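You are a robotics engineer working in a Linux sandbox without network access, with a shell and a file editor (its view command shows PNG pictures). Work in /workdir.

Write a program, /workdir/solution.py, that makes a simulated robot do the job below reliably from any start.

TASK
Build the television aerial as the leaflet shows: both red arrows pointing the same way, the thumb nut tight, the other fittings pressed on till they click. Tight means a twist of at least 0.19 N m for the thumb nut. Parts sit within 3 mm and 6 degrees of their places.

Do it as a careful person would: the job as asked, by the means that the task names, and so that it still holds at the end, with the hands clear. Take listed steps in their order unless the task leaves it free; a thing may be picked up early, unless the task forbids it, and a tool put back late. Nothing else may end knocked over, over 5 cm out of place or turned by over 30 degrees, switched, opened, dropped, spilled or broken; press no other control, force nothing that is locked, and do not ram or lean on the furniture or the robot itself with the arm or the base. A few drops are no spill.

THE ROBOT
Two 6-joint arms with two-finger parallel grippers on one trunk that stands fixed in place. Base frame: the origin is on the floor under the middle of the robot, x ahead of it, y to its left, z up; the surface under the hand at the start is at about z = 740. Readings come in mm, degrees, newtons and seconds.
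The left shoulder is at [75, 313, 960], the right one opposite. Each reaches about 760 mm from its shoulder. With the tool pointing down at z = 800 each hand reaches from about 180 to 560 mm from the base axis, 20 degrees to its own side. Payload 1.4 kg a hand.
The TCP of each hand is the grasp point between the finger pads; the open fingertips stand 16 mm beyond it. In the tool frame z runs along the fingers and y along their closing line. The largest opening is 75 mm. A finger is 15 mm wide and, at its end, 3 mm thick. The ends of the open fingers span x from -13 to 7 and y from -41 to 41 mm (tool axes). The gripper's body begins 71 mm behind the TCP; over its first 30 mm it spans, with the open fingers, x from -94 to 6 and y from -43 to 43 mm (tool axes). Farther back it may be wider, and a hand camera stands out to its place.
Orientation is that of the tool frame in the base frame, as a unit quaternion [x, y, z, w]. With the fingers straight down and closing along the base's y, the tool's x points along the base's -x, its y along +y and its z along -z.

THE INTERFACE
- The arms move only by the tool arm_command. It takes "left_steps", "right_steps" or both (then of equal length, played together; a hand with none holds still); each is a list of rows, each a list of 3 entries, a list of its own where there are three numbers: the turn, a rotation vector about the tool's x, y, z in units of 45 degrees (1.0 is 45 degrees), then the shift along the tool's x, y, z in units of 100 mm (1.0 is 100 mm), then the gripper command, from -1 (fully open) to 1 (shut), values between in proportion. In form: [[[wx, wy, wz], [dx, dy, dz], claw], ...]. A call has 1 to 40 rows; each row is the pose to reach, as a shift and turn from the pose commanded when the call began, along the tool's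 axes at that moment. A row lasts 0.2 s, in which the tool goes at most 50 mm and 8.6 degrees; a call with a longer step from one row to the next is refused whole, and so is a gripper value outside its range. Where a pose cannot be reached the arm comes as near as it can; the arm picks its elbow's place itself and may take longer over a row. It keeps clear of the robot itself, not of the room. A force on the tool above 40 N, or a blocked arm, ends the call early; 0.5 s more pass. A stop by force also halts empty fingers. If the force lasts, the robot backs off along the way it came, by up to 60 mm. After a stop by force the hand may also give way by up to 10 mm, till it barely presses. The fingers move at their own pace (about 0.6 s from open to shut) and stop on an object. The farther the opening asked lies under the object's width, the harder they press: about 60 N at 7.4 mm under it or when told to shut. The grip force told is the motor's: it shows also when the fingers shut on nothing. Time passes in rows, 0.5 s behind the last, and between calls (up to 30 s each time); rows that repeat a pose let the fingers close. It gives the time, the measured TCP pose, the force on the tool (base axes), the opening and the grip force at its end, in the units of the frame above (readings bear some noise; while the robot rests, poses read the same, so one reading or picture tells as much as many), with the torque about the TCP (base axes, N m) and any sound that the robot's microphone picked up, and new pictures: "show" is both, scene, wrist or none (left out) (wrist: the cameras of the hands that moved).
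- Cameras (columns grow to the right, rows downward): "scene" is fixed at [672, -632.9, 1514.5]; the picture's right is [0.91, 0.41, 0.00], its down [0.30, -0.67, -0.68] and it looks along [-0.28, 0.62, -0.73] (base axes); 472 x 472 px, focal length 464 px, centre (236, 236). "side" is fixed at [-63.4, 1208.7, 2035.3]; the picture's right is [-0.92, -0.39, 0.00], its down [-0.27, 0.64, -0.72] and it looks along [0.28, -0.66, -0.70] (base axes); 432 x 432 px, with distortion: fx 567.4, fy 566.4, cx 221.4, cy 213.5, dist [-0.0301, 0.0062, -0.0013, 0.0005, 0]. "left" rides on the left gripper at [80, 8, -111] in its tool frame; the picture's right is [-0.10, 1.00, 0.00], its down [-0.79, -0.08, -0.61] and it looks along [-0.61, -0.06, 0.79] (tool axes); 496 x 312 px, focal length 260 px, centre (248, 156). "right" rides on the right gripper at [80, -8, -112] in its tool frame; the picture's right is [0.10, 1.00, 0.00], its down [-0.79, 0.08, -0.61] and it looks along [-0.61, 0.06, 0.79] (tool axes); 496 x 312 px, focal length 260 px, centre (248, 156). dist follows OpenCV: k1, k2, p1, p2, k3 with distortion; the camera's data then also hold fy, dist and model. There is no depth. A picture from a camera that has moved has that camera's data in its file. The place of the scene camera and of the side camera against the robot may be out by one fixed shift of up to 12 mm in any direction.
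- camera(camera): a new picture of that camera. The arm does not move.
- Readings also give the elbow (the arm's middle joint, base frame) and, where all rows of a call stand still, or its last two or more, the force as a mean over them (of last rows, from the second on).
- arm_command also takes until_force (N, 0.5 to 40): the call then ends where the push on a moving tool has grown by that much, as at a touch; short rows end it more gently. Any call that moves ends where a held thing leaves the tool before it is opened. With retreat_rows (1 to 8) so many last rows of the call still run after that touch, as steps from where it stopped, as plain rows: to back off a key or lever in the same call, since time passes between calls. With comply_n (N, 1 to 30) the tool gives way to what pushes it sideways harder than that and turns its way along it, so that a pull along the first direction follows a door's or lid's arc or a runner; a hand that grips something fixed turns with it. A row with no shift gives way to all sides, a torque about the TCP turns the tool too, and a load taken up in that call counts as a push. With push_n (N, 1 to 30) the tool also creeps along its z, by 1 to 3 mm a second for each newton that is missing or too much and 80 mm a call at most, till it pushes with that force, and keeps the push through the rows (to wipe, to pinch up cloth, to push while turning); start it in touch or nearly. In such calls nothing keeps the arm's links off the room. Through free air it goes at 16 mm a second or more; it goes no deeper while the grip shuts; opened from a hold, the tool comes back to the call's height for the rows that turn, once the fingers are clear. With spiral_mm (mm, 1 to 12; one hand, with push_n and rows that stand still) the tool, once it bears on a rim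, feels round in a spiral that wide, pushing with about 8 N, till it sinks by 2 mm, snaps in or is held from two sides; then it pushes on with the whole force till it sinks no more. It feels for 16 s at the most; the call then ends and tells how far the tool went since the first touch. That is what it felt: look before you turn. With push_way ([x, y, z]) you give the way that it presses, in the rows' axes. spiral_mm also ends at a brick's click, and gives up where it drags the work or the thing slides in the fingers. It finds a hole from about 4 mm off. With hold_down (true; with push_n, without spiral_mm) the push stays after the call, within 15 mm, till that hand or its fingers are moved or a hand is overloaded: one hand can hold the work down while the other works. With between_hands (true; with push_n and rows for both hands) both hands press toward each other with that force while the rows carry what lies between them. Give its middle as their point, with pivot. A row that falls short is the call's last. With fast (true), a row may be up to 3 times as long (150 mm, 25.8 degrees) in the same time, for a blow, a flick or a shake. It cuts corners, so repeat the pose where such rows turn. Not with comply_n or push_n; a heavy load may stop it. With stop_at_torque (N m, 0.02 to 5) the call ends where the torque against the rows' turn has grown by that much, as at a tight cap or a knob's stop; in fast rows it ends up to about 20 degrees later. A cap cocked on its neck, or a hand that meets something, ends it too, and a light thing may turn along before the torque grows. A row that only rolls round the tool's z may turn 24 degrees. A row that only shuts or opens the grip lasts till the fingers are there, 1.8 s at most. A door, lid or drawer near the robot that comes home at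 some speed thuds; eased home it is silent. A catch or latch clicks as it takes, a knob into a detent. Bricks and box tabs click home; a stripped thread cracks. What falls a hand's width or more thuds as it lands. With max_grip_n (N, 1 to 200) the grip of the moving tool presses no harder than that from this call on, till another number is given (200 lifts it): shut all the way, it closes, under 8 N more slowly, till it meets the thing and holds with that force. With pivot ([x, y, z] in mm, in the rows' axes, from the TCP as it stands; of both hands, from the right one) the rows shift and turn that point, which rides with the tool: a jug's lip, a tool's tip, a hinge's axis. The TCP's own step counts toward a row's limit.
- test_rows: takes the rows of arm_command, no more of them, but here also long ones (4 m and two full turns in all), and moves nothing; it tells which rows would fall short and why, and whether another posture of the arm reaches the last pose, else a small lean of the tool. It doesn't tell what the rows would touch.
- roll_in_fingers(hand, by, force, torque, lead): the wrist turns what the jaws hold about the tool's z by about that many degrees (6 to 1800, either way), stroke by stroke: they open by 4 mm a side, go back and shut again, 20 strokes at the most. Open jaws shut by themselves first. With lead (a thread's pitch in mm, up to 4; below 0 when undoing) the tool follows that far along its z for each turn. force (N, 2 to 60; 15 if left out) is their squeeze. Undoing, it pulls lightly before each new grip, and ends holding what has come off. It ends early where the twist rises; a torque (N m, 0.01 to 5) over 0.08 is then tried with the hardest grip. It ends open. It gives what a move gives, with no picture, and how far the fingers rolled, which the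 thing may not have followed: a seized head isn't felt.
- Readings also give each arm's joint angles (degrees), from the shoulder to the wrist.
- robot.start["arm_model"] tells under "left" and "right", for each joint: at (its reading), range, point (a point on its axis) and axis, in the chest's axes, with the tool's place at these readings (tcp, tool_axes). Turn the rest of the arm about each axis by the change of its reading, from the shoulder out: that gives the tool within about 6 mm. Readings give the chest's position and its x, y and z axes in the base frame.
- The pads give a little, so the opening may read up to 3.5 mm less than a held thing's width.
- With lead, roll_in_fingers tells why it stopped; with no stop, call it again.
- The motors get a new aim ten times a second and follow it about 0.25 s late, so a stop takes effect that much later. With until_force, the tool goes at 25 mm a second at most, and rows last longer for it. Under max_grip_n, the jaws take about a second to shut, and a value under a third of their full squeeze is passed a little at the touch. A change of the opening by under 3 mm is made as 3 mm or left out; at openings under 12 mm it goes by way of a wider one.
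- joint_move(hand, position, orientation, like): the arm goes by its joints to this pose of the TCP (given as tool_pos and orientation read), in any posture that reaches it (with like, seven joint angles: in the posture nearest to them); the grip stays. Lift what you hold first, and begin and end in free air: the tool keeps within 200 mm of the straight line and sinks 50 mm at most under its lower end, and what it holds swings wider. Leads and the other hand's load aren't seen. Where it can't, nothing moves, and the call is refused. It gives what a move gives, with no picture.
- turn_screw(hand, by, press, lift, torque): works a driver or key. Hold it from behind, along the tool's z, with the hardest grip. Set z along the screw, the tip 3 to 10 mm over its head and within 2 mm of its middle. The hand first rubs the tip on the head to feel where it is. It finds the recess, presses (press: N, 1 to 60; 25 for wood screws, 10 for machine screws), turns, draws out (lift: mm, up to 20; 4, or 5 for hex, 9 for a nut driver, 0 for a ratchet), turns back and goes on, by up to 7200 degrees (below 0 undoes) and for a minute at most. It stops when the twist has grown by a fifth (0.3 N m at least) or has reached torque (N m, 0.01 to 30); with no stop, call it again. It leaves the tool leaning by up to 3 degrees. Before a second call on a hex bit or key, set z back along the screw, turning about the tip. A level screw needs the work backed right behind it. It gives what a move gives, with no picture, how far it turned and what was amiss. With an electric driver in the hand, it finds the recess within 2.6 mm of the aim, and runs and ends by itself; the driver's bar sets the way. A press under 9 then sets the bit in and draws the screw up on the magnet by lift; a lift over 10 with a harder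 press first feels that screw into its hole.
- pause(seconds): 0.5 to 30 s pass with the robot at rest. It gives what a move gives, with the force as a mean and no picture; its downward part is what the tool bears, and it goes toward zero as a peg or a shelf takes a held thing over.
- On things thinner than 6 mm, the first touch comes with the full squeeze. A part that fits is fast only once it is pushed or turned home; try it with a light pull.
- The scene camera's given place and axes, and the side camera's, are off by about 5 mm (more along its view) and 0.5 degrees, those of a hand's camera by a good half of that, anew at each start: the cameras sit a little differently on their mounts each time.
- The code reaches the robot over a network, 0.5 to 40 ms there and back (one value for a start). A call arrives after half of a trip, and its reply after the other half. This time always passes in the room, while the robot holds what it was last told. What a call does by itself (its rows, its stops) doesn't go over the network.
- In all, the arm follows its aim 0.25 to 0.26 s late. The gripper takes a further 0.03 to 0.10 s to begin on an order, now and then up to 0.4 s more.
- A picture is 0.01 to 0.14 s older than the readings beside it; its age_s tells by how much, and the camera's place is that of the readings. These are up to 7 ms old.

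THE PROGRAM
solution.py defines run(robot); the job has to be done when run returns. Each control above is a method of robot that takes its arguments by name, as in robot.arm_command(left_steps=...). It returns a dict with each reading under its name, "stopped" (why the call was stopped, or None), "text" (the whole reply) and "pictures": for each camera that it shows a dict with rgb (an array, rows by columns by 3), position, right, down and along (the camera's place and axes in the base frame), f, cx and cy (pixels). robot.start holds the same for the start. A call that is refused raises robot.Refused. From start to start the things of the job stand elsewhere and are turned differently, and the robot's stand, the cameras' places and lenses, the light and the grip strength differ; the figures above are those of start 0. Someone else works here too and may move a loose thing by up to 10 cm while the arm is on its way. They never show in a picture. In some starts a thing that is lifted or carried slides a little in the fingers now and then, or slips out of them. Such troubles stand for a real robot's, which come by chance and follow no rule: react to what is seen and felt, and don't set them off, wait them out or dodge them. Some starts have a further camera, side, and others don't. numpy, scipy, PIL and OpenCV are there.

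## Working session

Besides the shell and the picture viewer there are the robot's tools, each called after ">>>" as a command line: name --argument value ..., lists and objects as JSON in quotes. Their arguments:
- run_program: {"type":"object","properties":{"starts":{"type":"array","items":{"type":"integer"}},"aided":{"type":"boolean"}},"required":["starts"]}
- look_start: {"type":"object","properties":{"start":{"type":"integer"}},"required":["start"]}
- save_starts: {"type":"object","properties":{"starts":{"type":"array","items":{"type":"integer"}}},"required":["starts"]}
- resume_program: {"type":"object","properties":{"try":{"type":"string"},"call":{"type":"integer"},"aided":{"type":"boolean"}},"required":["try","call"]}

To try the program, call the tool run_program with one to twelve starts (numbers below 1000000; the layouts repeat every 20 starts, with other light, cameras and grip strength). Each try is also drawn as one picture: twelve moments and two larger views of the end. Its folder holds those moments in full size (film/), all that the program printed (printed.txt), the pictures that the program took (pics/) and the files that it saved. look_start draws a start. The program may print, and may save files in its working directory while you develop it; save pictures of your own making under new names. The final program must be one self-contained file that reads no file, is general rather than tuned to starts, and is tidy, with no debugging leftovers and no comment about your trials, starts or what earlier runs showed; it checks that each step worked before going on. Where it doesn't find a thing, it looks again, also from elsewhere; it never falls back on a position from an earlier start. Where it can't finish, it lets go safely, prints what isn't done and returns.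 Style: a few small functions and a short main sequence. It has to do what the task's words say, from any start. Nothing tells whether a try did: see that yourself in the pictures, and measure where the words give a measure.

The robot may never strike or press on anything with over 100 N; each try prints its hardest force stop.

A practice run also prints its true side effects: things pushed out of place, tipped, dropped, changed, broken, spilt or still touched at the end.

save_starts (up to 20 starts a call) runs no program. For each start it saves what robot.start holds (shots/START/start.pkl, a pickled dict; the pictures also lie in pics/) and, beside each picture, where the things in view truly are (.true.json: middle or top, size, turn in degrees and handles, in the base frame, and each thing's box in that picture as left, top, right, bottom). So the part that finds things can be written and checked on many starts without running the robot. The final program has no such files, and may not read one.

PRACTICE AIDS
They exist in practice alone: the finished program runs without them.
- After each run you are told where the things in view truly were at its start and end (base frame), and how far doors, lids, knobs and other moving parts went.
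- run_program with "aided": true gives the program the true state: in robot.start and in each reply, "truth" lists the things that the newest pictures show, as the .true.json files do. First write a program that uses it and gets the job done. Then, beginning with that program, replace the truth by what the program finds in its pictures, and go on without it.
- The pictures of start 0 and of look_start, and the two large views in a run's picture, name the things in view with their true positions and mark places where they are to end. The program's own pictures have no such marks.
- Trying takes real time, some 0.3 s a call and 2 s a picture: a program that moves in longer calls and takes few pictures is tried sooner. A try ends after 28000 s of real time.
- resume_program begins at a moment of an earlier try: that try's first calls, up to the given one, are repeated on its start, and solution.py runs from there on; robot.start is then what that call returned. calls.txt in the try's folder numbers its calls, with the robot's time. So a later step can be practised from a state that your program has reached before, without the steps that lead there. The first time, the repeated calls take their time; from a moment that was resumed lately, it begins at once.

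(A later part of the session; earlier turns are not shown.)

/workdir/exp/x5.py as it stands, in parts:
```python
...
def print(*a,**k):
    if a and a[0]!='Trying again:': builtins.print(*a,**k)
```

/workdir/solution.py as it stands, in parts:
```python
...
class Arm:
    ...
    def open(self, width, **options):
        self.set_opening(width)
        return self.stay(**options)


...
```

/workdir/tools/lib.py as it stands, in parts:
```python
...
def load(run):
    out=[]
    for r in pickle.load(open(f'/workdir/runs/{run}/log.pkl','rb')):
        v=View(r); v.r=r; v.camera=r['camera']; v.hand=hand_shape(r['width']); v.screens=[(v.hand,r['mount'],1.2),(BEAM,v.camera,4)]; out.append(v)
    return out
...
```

>>> run_program --starts '[170,171,172,173,174,175,176,177,178,179]'

```text
start 170: the program ran to its end; ended at 1243 s after 534 calls; force stops 0; side effects: none; picture: runs/075_start170/film.png
truly, at the start (base frame, mm): aerial foot middle [360.0, -71.0, 759.0], turned 80.0 degrees; aerial boom middle [216.0, 18.0, 749.0], turned -82.0 degrees; thick washer middle [307.0, -312.0, 750.0], turned 25.0 degrees; aerial mast middle [280.0, -248.0, 815.0], turned -90.0 degrees; gain knob middle [219.0, -321.0, 756.0], turned -83.0 degrees; thumb nut middle [221.0, -268.0, 755.0], turned 36.0 degrees; reflector grid middle [455.0, -328.0, 797.0], turned 0.0 degrees; loop dipole middle [375.0, -328.0, 760.0], turned 0.0 degrees; dipole lid middle [316.0, -369.0, 754.0], turned -67.0 degrees; director rod middle [285.0, 332.0, 760.0], turned -2.0 degrees; director rod middle [411.0, 326.0, 760.0], turned -2.0 degrees; director rod middle [243.0, 333.0, 760.0], turned -2.0 degrees; director rod middle [369.0, 328.0, 760.0], turned -2.0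 degrees; director rod middle [327.0, 330.0, 760.0], turned -2.0 degrees; director rod middle [491.0, 377.0, 748.0], turned -20.0 degrees; rod board middle [327.0, 330.0, 746.0], turned -92.0 degrees
truly, at the end (base frame, mm): aerial foot middle [358.0, 40.0, 759.0], turned 65.0 degrees; aerial boom middle [359.0, 43.0, 868.0], turned 65.0 degrees; thick washer middle [358.0, 40.0, 873.0], turned 76.0 degrees; aerial mast middle [358.0, 40.0, 815.0], turned -115.0 degrees; gain knob middle [345.0, -22.0, 776.0], turned -91.0 degrees; thumb nut middle [358.0, 40.0, 882.0], turned 70.0 degrees; reflector grid middle [284.0, -122.0, 919.0], turned 66.0 degrees; loop dipole middle [305.0, -76.0, 882.0], turned 66.0 degrees; dipole lid middle [305.0, -77.0, 897.0], turned 66.0 degrees; director rod middle [324.0, -35.0, 882.0], turned -114.0 degrees; director rod middle [339.0, -2.0, 882.0], turned 66.0 degrees; director rod middle [377.0, 82.0, 882.0], turned -114.0 degrees; director rod middle [391.0, 114.0, 882.0], turned -115.0 degrees; director rod middle [406.0, 146.0, 882.0], turned 65.0 degrees; director rod middle [421.0, 177.0, 882.0], turned 65.0 degrees; director rod middle [435.0, 209.0, 882.0], turned 65.0 degrees
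The aerial is built.

start 171: the program ran to its end; ended at 1263 s after 592 calls; force stops 0; side effects: none; picture: runs/075_start171/film.png
truly, at the start (base frame, mm): aerial foot middle [476.0, 138.0, 759.0], turned -88.0 degrees; aerial boom middle [339.0, 57.0, 749.0], turned -86.0 degrees; thick washer middle [378.0, -241.0, 750.0], turned 108.0 degrees; aerial mast middle [380.0, -198.0, 815.0], turned -90.0 degrees; gain knob middle [358.0, -370.0, 756.0], turned -152.0 degrees; thumb nut middle [339.0, -324.0, 755.0], turned -76.0 degrees; reflector grid middle [555.0, -278.0, 797.0], turned 0.0 degrees; loop dipole middle [475.0, -278.0, 760.0], turned 0.0 degrees; dipole lid middle [390.0, -318.0, 754.0], turned 0.0 degrees; director rod middle [388.0, 381.0, 760.0], turned 6.0 degrees; director rod middle [514.0, 395.0, 760.0], turned 6.0 degrees; director rod middle [347.0, 377.0, 760.0], turned 6.0 degrees; director rod middle [472.0, 390.0, 760.0], turned 6.0 degrees; director rod middle [305.0, 373.0, 760.0], turned 6.0 degrees; director rod middle [430.0, 386.0, 760.0], turned 6.0 degrees; director rod middle [651.0, 437.0, 747.0], turned -45.0 degrees
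truly, at the end (base frame, mm): aerial foot middle [457.0, 24.0, 759.0], turned 79.0 degrees; aerial boom middle [457.0, 27.0, 868.0], turned 80.0 degrees; thick washer middle [457.0, 24.0, 873.0], turned -22.0 degrees; aerial mast middle [457.0, 24.0, 815.0], turned 81.0 degrees; gain knob middle [460.0, -40.0, 776.0], turned 64.0 degrees; thumb nut middle [457.0, 23.0, 882.0], turned 115.0 degrees; reflector grid middle [427.0, -152.0, 919.0], turned -100.0 degrees; loop dipole middle [435.0, -103.0, 882.0], turned -100.0 degrees; dipole lid middle [435.0, -103.0, 897.0], turned 80.0 degrees; director rod middle [443.0, -57.0, 882.0], turned -99.0 degrees; director rod middle [449.0, -22.0, 882.0], turned -100.0 degrees; director rod middle [464.0, 69.0, 882.0], turned -99.0 degrees; director rod middle [470.0, 104.0, 882.0], turned 80.0 degrees; director rod middle [476.0, 138.0, 882.0], turned -99.0 degrees; director rod middle [481.0, 173.0, 882.0], turned -100.0 degrees; director rod middle [487.0, 207.0, 882.0], turned 80.0 degrees
The aerial is built.

start 172: the program ran to its end; ended at 1275 s after 594 calls; force stops 0; side effects: none; picture: runs/075_start172/film.png
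truly, at the start (base frame, mm): aerial foot middle [452.0, 12.0, 759.0], turned 57.0 degrees; aerial boom middle [263.0, 53.0, 749.0], turned -90.0 degrees; thick washer middle [285.0, -279.0, 750.0], turned 88.0 degrees; aerial mast middle [313.0, -192.0, 815.0], turned -91.0 degrees; gain knob middle [325.0, -374.0, 756.0], turned 153.0 degrees; thumb nut middle [343.0, -248.0, 755.0], turned -1.0 degrees; reflector grid middle [487.0, -276.0, 797.0], turned -1.0 degrees; loop dipole middle [407.0, -274.0, 760.0], turned -1.0 degrees; dipole lid middle [350.0, -311.0, 754.0], turned 85.0 degrees; director rod middle [319.0, 384.0, 760.0], turned -3.0 degrees; director rod middle [445.0, 377.0, 760.0], turned -3.0 degrees; director rod middle [277.0, 386.0, 760.0], turned -3.0 degrees; director rod middle [403.0, 379.0, 760.0], turned -3.0 degrees; director rod middle [235.0, 388.0, 760.0], turned -3.0 degrees; director rod middle [361.0, 381.0, 760.0], turned -3.0 degrees; director rod middle [506.0, 390.0, 755.0], turned 3.0 degrees
truly, at the end (base frame, mm): aerial foot middle [399.0, 14.0, 759.0], turned 68.0 degrees; aerial boom middle [400.0, 16.0, 868.0], turned 68.0 degrees; thick washer middle [399.0, 14.0, 873.0], turned 125.0 degrees; aerial mast middle [399.0, 14.0, 815.0], turned 68.0 degrees; gain knob middle [389.0, -49.0, 776.0], turned 100.0 degrees; thumb nut middle [399.0, 14.0, 882.0], turned 146.0 degrees; reflector grid middle [332.0, -151.0, 919.0], turned -112.0 degrees; loop dipole middle [351.0, -105.0, 882.0], turned -112.0 degrees; dipole lid middle [351.0, -105.0, 897.0], turned 68.0 degrees; director rod middle [368.0, -63.0, 882.0], turned -111.0 degrees; director rod middle [382.0, -29.0, 882.0], turned -112.0 degrees; director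 rod middle [416.0, 56.0, 882.0], turned -112.0 degrees; director rod middle [430.0, 88.0, 882.0], turned -112.0 degrees; director rod middle [443.0, 121.0, 882.0], turned -112.0 degrees; director rod middle [456.0, 153.0, 882.0], turned -113.0 degrees; director rod middle [469.0, 185.0, 882.0], turned 68.0 degrees
Trying again: the boom has slipped
The aerial is built.

start 173: the program ran to its end; ended at 1252 s after 596 calls; force stops 0; side effects: none; picture: runs/075_start173/film.png
truly, at the start (base frame, mm): aerial foot middle [510.0, -6.0, 759.0], turned 57.0 degrees; aerial boom middle [304.0, -61.0, 749.0], turned -88.0 degrees; thick washer middle [379.0, -395.0, 750.0], turned 71.0 degrees; aerial mast middle [395.0, -345.0, 815.0], turned -89.0 degrees; gain knob middle [306.0, -379.0, 756.0], turned 133.0 degrees; thumb nut middle [336.0, -436.0, 755.0], turned 91.0 degrees; reflector grid middle [571.0, -421.0, 797.0], turned 1.0 degrees; loop dipole middle [490.0, -478.0, 760.0], turned 17.0 degrees; dipole lid middle [407.0, -464.0, 754.0], turned 1.0 degrees; director rod middle [393.0, 249.0, 760.0], turned 0.0 degrees; director rod middle [519.0, 249.0, 760.0], turned 0.0 degrees; director rod middle [351.0, 249.0, 760.0], turned 0.0 degrees; director rod middle [477.0, 249.0, 760.0], turned 0.0 degrees; director rod middle [309.0, 250.0, 760.0], turned 0.0 degrees; director rod middle [435.0, 249.0, 760.0], turned 0.0 degrees; director rod middle [589.0, 236.0, 752.0], turned 0.0 degrees
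truly, at the end (base frame, mm): aerial foot middle [405.0, -17.0, 759.0], turned 103.0 degrees; aerial boom middle [405.0, -14.0, 867.0], turned 99.0 degrees; thick washer middle [405.0, -17.0, 872.0], turned -148.0 degrees; aerial mast middle [405.0, -17.0, 815.0], turned 103.0 degrees; gain knob middle [434.0, -74.0, 776.0], turned 100.0 degrees; thumb nut middle [405.0, -17.0, 882.0], turned 169.0 degrees; reflector grid middle [432.0, -193.0, 919.0], turned 98.0 degrees; loop dipole middle [425.0, -143.0, 882.0], turned 98.0 degrees; dipole lid middle [425.0, -143.0, 897.0], turned 98.0 degrees; director rod middle [418.0, -98.0, 882.0], turned -82.0 degrees; director rod middle [412.0, -62.0, 882.0], turned 99.0 degrees; director rod middle [398.0, 29.0, 882.0], turned 99.0 degrees; director rod middle [393.0, 63.0, 882.0], turned 98.0 degrees; director rod middle [388.0, 98.0, 882.0], turned -81.0 degrees; director rod middle [382.0, 132.0, 882.0], turned -81.0 degrees; director rod middle [377.0, 167.0, 882.0], turned 99.0 degrees
The aerial is built.

start 174: the program ran to its end; ended at 1255 s after 612 calls; force stops 0; side effects: none; picture: runs/075_start174/film.png
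truly, at the start (base frame, mm): aerial foot middle [493.0, 110.0, 759.0], turned 110.0 degrees; aerial boom middle [328.0, 63.0, 749.0], turned -82.0 degrees; thick washer middle [326.0, -308.0, 750.0], turned -56.0 degrees; aerial mast middle [376.0, -200.0, 815.0], turned -91.0 degrees; gain knob middle [281.0, -392.0, 753.0], turned 50.0 degrees; thumb nut middle [428.0, -217.0, 755.0], turned -145.0 degrees; reflector grid middle [550.0, -283.0, 797.0], turned -1.0 degrees; loop dipole middle [493.0, -271.0, 760.0], turned 177.0 degrees; dipole lid middle [385.0, -320.0, 754.0], turned -1.0 degrees; director rod middle [399.0, 395.0, 760.0], turned -1.0 degrees; director rod middle [525.0, 393.0, 760.0], turned -1.0 degrees; director rod middle [357.0, 396.0, 760.0], turned -1.0 degrees; director rod middle [483.0, 394.0, 760.0], turned -1.0 degrees; director rod middle [315.0, 397.0, 760.0], turned -1.0 degrees; director rod middle [441.0, 395.0, 760.0], turned -1.0 degrees; director rod middle [574.0, 447.0, 755.0], turned -58.0 degrees
truly, at the end (base frame, mm): aerial foot middle [452.0, 19.0, 759.0], turned 78.0 degrees; aerial boom middle [453.0, 22.0, 867.0], turned 75.0 degrees; thick washer middle [452.0, 19.0, 872.0], turned -1.0 degrees; aerial mast middle [452.0, 19.0, 815.0], turned -103.0 degrees; gain knob middle [454.0, -45.0, 776.0], turned 112.0 degrees; thumb nut middle [452.0, 19.0, 882.0], turned 145.0 degrees; reflector grid middle [405.0, -153.0, 919.0], turned 75.0 degrees; loop dipole middle [418.0, -104.0, 882.0], turned 74.0 degrees; dipole lid middle [418.0, -104.0, 897.0], turned 74.0 degrees; director rod middle [431.0, -60.0, 882.0], turned -108.0 degrees; director rod middle [440.0, -25.0, 882.0], turned -106.0 degrees;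 director rod middle [464.0, 63.0, 882.0], turned -105.0 degrees; director rod middle [474.0, 97.0, 882.0], turned -105.0 degrees; director rod middle [483.0, 131.0, 882.0], turned -105.0 degrees; director rod middle [492.0, 165.0, 882.0], turned -105.0 degrees; director rod middle [502.0, 198.0, 882.0], turned 75.0 degrees
Trying again: the white has slipped
The aerial is built.

start 175: the program ran to its end; ended at 2519 s after 1295 calls; force stops 2, the hardest at 40 N; side effects: none; picture: runs/075_start175/film.png
truly, at the start (base frame, mm): aerial foot middle [563.0, 53.0, 759.0], turned 75.0 degrees; aerial boom middle [362.0, 15.0, 749.0], turned -94.0 degrees; thick washer middle [475.0, -289.0, 750.0], turned 37.0 degrees; aerial mast middle [462.0, -241.0, 815.0], turned -90.0 degrees; gain knob middle [488.0, -404.0, 756.0], turned 6.0 degrees; thumb nut middle [402.0, -331.0, 755.0], turned 90.0 degrees; reflector grid middle [637.0, -320.0, 797.0], turned 0.0 degrees; loop dipole middle [557.0, -320.0, 760.0], turned 0.0 degrees; dipole lid middle [452.0, -349.0, 754.0], turned 171.0 degrees; director rod middle [446.0, 322.0, 760.0], turned 1.0 degrees; director rod middle [646.0, 400.0, 751.0], turned 59.0 degrees; director rod middle [404.0, 321.0, 760.0], turned 1.0 degrees; director rod middle [516.0, 379.0, 755.0], turned 4.0 degrees; director rod middle [352.0, 338.0, 755.0], turned 11.0 degrees; director rod middle [488.0, 323.0, 760.0], turned 1.0 degrees; director rod middle [616.0, 280.0, 755.0], turned 15.0 degrees
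truly, at the end (base frame, mm): aerial foot middle [484.0, 58.0, 759.0], turned 91.0 degrees; aerial boom middle [484.0, 61.0, 867.0], turned 94.0 degrees; thick washer middle [484.0, 58.0, 872.0], turned -11.0 degrees; aerial mast middle [484.0, 58.0, 815.0], turned -89.0 degrees; gain knob middle [501.0, -4.0, 776.0], turned 52.0 degrees; thumb nut middle [484.0, 58.0, 882.0], turned 120.0 degrees; reflector grid middle [497.0, -120.0, 919.0], turned 93.0 degrees; loop dipole middle [493.0, -70.0, 882.0], turned -86.0 degrees; dipole lid middle [493.0, -70.0, 896.0], turned -86.0 degrees; director rod middle [490.0, -24.0, 882.0], turned -85.0 degrees; director rod middle [646.0, 400.0, 751.0], turned 59.0 degrees; director rod middle [488.0, 12.0, 882.0], turned 91.0 degrees; director rod middle [516.0, 379.0, 755.0], turned 4.0 degrees; director rod middle [352.0, 338.0, 755.0], turned 10.0 degrees; director rod middle [488.0, 323.0, 760.0], turned 1.0 degrees; director rod middle [616.0, 280.0, 755.0], turned 14.0 degrees
Trying again: the orange doesn't go in
Trying again: the orange doesn't go in
Trying again: the orange doesn't go in
Trying again: the orange isn't home
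Trying again: the orange isn't home
Trying again: the orange isn't home
Trying again: the orange isn't home
Trying again: the orange isn't home
Stopped: the orange could not be put in place. Not done: orange, yellow, green, blue, purple, white.

start 176: the program ran to its end; ended at 1162 s after 560 calls; force stops 0; side effects: none; picture: runs/075_start176/film.png
truly, at the start (base frame, mm): aerial foot middle [503.0, 110.0, 759.0], turned 68.0 degrees; aerial boom middle [308.0, 110.0, 749.0], turned -86.0 degrees; thick washer middle [426.0, -217.0, 750.0], turned -159.0 degrees; aerial mast middle [380.0, -148.0, 815.0], turned -90.0 degrees; gain knob middle [296.0, -215.0, 756.0], turned -123.0 degrees; thumb nut middle [360.0, -235.0, 755.0], turned -55.0 degrees; reflector grid middle [555.0, -228.0, 797.0], turned 0.0 degrees; loop dipole middle [475.0, -228.0, 760.0], turned 0.0 degrees; dipole lid middle [372.0, -292.0, 754.0], turned -92.0 degrees; director rod middle [390.0, 439.0, 760.0], turned -2.0 degrees; director rod middle [516.0, 436.0, 760.0], turned -2.0 degrees; director rod middle [348.0, 440.0, 760.0], turned -2.0 degrees; director rod middle [474.0, 437.0, 760.0], turned -2.0 degrees; director rod middle [306.0, 442.0, 760.0], turned -2.0 degrees; director rod middle [432.0, 438.0, 760.0], turned -2.0 degrees; director rod middle [596.0, 457.0, 748.0], turned 42.0 degrees
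truly, at the end (base frame, mm): aerial foot middle [439.0, 19.0, 759.0], turned 66.0 degrees; aerial boom middle [440.0, 22.0, 868.0], turned 66.0 degrees; thick washer middle [439.0, 18.0, 873.0], turned -125.0 degrees; aerial mast middle [439.0, 19.0, 815.0], turned -113.0 degrees; gain knob middle [428.0, -44.0, 776.0], turned -175.0 degrees; thumb nut middle [439.0, 19.0, 882.0], turned 78.0 degrees; reflector grid middle [368.0, -144.0, 919.0], turned 67.0 degrees; loop dipole middle [388.0, -98.0, 882.0], turned -114.0 degrees; dipole lid middle [388.0, -98.0, 897.0], turned -115.0 degrees; director rod middle [406.0, -56.0, 882.0], turned -113.0 degrees; director rod middle [421.0, -23.0, 882.0], turned -113.0 degrees; director rod middle [457.0, 61.0, 882.0], turned -113.0 degrees; director rod middle [471.0, 93.0, 882.0], turned -114.0 degrees; director rod middle [485.0, 125.0, 882.0], turned -113.0 degrees; director rod middle [499.0, 157.0, 882.0], turned -114.0 degrees; director rod middle [513.0, 189.0, 882.0], turned -113.0 degrees
Trying again: the lid isn't home
The aerial is built.

start 177: the program ran to its end; ended at 1472 s after 690 calls; force stops 0; side effects: none; picture: runs/075_start177/film.png
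truly, at the start (base frame, mm): aerial foot middle [478.0, -79.0, 759.0], turned -126.0 degrees; aerial boom middle [313.0, -39.0, 749.0], turned -91.0 degrees; thick washer middle [421.0, -309.0, 750.0], turned -175.0 degrees; aerial mast middle [380.0, -298.0, 815.0], turned -90.0 degrees; gain knob middle [308.0, -288.0, 756.0], turned 116.0 degrees; thumb nut middle [400.0, -360.0, 755.0], turned 95.0 degrees; reflector grid middle [555.0, -378.0, 797.0], turned 0.0 degrees; loop dipole middle [475.0, -378.0, 760.0], turned 0.0 degrees; dipole lid middle [353.0, -438.0, 754.0], turned -152.0 degrees; director rod middle [411.0, 284.0, 760.0], turned 3.0 degrees; director rod middle [548.0, 253.0, 755.0], turned 6.0 degrees; director rod middle [371.0, 311.0, 755.0], turned 6.0 degrees; director rod middle [495.0, 288.0, 760.0], turned 3.0 degrees; director rod middle [295.0, 255.0, 751.0], turned 173.0 degrees; director rod middle [453.0, 286.0, 760.0], turned 3.0 degrees; director rod middle [578.0, 292.0, 760.0], turned 3.0 degrees
truly, at the end (base frame, mm): aerial foot middle [452.0, -4.0, 759.0], turned 67.0 degrees; aerial boom middle [453.0, -2.0, 868.0], turned 67.0 degrees; thick washer middle [452.0, -4.0, 873.0], turned 145.0 degrees; aerial mast middle [452.0, -4.0, 815.0], turned 67.0 degrees; gain knob middle [441.0, -67.0, 776.0], turned 46.0 degrees; thumb nut middle [452.0, -4.0, 882.0], turned -105.0 degrees; reflector grid middle [382.0, -168.0, 919.0], turned 67.0 degrees; loop dipole middle [402.0, -122.0, 882.0], turned 67.0 degrees; dipole lid middle [402.0, -122.0, 897.0], turned -113.0 degrees; director rod middle [420.0, -80.0, 882.0], turned 67.0 degrees; director rod middle [434.0, -47.0, 882.0], turned -113.0 degrees; director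 rod middle [470.0, 38.0, 882.0], turned -112.0 degrees; director rod middle [484.0, 70.0, 882.0], turned 67.0 degrees; director rod middle [498.0, 102.0, 882.0], turned 66.0 degrees; director rod middle [511.0, 134.0, 882.0], turned 67.0 degrees; director rod middle [525.0, 167.0, 882.0], turned 67.0 degrees
Trying again: the fingers have missed the washer
Trying again: the fingers have missed the washer
The aerial is built.

start 178: the program ran to its end; ended at 1141 s after 520 calls; force stops 0; side effects: none; picture: runs/075_start178/film.png
truly, at the start (base frame, mm): aerial foot middle [380.0, -18.0, 759.0], turned -36.0 degrees; aerial boom middle [213.0, 18.0, 749.0], turned -94.0 degrees; thick washer middle [235.0, -388.0, 750.0], turned 91.0 degrees; aerial mast middle [285.0, -250.0, 815.0], turned -92.0 degrees; gain knob middle [423.0, -256.0, 756.0], turned -92.0 degrees; thumb nut middle [222.0, -337.0, 755.0], turned 88.0 degrees; reflector grid middle [457.0, -336.0, 797.0], turned -2.0 degrees; loop dipole middle [377.0, -333.0, 760.0], turned -2.0 degrees; dipole lid middle [316.0, -368.0, 754.0], turned 140.0 degrees; director rod middle [276.0, 349.0, 760.0], turned -3.0 degrees; director rod middle [402.0, 342.0, 760.0], turned -3.0 degrees; director rod middle [234.0, 352.0, 760.0], turned -3.0 degrees; director rod middle [360.0, 344.0, 760.0], turned -3.0 degrees; director rod middle [192.0, 354.0, 760.0], turned -3.0 degrees; director rod middle [318.0, 347.0, 760.0], turned -3.0 degrees; director rod middle [444.0, 339.0, 760.0], turned -3.0 degrees
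truly, at the end (base frame, mm): aerial foot middle [359.0, -20.0, 759.0], turned 55.0 degrees; aerial boom middle [361.0, -18.0, 868.0], turned 55.0 degrees; thick washer middle [359.0, -21.0, 873.0], turned 58.0 degrees; aerial mast middle [359.0, -20.0, 815.0], turned 55.0 degrees; gain knob middle [336.0, -80.0, 776.0], turned -22.0 degrees; thumb nut middle [359.0, -20.0, 882.0], turned 107.0 degrees; reflector grid middle [257.0, -166.0, 919.0], turned 55.0 degrees; loop dipole middle [286.0, -125.0, 882.0], turned 55.0 degrees; dipole lid middle [286.0, -125.0, 897.0], turned -125.0 degrees; director rod middle [312.0, -88.0, 882.0], turned -125.0 degrees; director rod middle [333.0, -58.0, 882.0], turned -125.0 degrees; director rod middle [386.0, 17.0, 882.0], turned -125.0 degrees; director rod middle [406.0, 46.0, 882.0], turned -125.0 degrees; director rod middle [426.0, 74.0, 882.0], turned 56.0 degrees; director rod middle [446.0, 103.0, 882.0], turned -125.0 degrees; director rod middle [466.0, 132.0, 882.0], turned -126.0 degrees
The aerial is built.

start 179: the program ran to its end; ended at 1355 s after 634 calls; force stops 0; side effects: none; picture: runs/075_start179/film.png
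truly, at the start (base frame, mm): aerial foot middle [377.0, 52.0, 759.0], turned 4.0 degrees; aerial boom middle [203.0, -40.0, 749.0], turned -85.0 degrees; thick washer middle [229.0, -344.0, 750.0], turned -172.0 degrees; aerial mast middle [280.0, -298.0, 815.0], turned -90.0 degrees; gain knob middle [186.0, -268.0, 753.0], turned 148.0 degrees; thumb nut middle [274.0, -373.0, 755.0], turned 77.0 degrees; reflector grid middle [455.0, -378.0, 797.0], turned 0.0 degrees; loop dipole middle [375.0, -378.0, 760.0], turned 0.0 degrees; dipole lid middle [323.0, -377.0, 754.0], turned -178.0 degrees; director rod middle [294.0, 281.0, 760.0], turned -5.0 degrees; director rod middle [419.0, 269.0, 760.0], turned -5.0 degrees; director rod middle [252.0, 285.0, 760.0], turned -5.0 degrees; director rod middle [377.0, 273.0, 760.0], turned -5.0 degrees; director rod middle [195.0, 316.0, 755.0], turned 179.0 degrees; director rod middle [337.0, 253.0, 755.0], turned 167.0 degrees; director rod middle [461.0, 265.0, 760.0], turned -5.0 degrees
truly, at the end (base frame, mm): aerial foot middle [403.0, -9.0, 759.0], turned 53.0 degrees; aerial boom middle [405.0, -7.0, 868.0], turned 52.0 degrees; thick washer middle [403.0, -9.0, 873.0], turned 153.0 degrees; aerial mast middle [403.0, -9.0, 815.0], turned 53.0 degrees; gain knob middle [378.0, -67.0, 776.0], turned -23.0 degrees; thumb nut middle [403.0, -9.0, 882.0], turned 136.0 degrees; reflector grid middle [295.0, -150.0, 919.0], turned 52.0 degrees; loop dipole middle [325.0, -110.0, 882.0], turned 53.0 degrees; dipole lid middle [325.0, -110.0, 897.0], turned -127.0 degrees; director rod middle [353.0, -74.0, 882.0], turned -128.0 degrees; director rod middle [375.0, -45.0, 882.0], turned 53.0 degrees; director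 rod middle [432.0, 27.0, 882.0], turned 53.0 degrees; director rod middle [453.0, 55.0, 882.0], turned -128.0 degrees; director rod middle [474.0, 83.0, 882.0], turned -127.0 degrees; director rod middle [496.0, 111.0, 882.0], turned 53.0 degrees; director rod middle [517.0, 138.0, 882.0], turned 53.0 degrees
Trying again: the lid has slipped
The aerial is built.
```

```bash
cd /workdir && cp solution.py exp/bak/solution_075.py && cp -r src exp/bak/src_075 && cmp solution.py runs/075_start170/solution.py && echo same && python3 - <<'E'
import cv2,numpy as np,glob,json
ims=[]
for s in range(170,180):
    im=cv2.imread(sorted(glob.glob(f'runs/075_start{s}/film/11_*.png'))[0])[:,120:520]
    im=(255*(im/255.)**(1/1.3)).astype(np.uint8); im=np.ascontiguousarray(im)
    cv2.putText(im,str(s),(5,22),0,.8,(0,255,255),2); ims.append(im)
cv2.imwrite('exp/ends075.png',np.vstack([np.hstack(ims[i:i+5]) for i in (0,5)]))
fs=sorted(glob.glob('runs/075_start175/pics/*_left.png'),key=lambda f:int(f.split('/')[-1].split('_')[0]))
print(' '.join('%s%s'%(f.split('/')[-1].split('_')[0],np.round(json.load(open(f[:-4]+'.json'))['position']).astype(int).tolist()) for f in fs[:75]).replace(', ',','))
print(fs[-3:])
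E
```

```text
same
000[217,158,1113] 003[208,458,1081] 005[207,287,1081] 006[212,109,1081] 007[310,108,1061] 009[329,289,1060] 010[328,458,1064] 048[376,52,936] 049[379,41,911] 055[381,32,933] 056[450,100,951] 058[453,102,930] 073[433,108,946] 074[428,106,946] 076[440,103,924] 086[332,72,939] 114[388,66,928] 115[387,70,905] 121[386,77,910] 122[453,1,1042] 124[481,2,1024] 128[480,2,1011] 137[479,10,1044] 180[360,-13,999] 182[370,-5,973] 189[376,1,959] 196[376,0,956] 202[375,-1,956] 209[375,0,956] 215[375,-1,956] 222[374,-1,956] 228[374,-1,955] 235[376,-1,954] 241[374,1,956] 248[375,-2,954] 254[374,-1,955] 260[374,0,954] 267[375,-1,953] 275[374,-1,953] 291[374,-2,954] 307[374,0,953] 329[455,207,988] 415[348,386,881] 416[408,251,911] 417[451,440,878] 418[278,330,843] 419[300,331,822] 425[311,330,834] 426[505,123,957] 427[504,122,940] 435[500,150,959] 436[413,403,905] 437[290,323,880] 438[405,236,908] 440[399,171,859] 441[398,185,836] 446[399,194,845] 447[360,30,979] 448[359,29,961] 475[359,30,961] 502[358,34,959] 503[358,33,958] 504[358,32,959] 525[358,30,958] 526[359,30,964] 556[359,30,966] 575[408,346,846] 580[412,361,849] 581[407,327,869] 582[234,223,834] 584[253,222,813] 589[264,223,829] 590[501,158,959] 591[500,155,939] 623[501,155,943]
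['runs/075_start175/pics/1301_left.png', 'runs/075_start175/pics/1323_left.png', 'runs/075_start175/pics/1341_left.png']
```

View /workdir/exp/ends075.png

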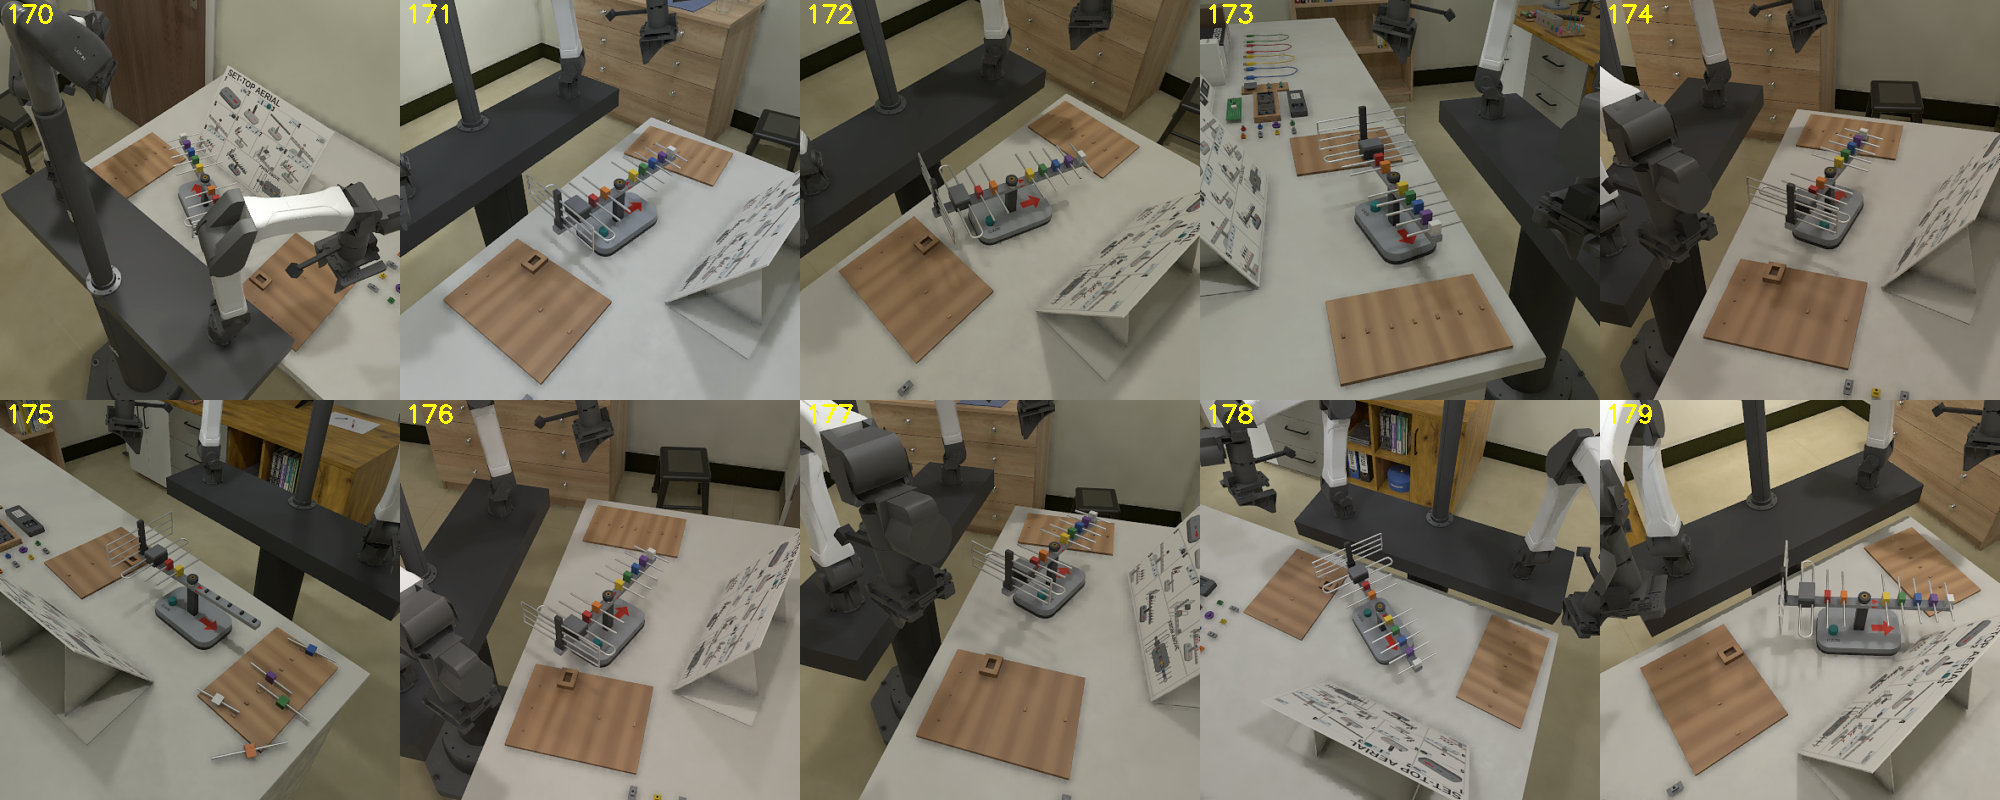

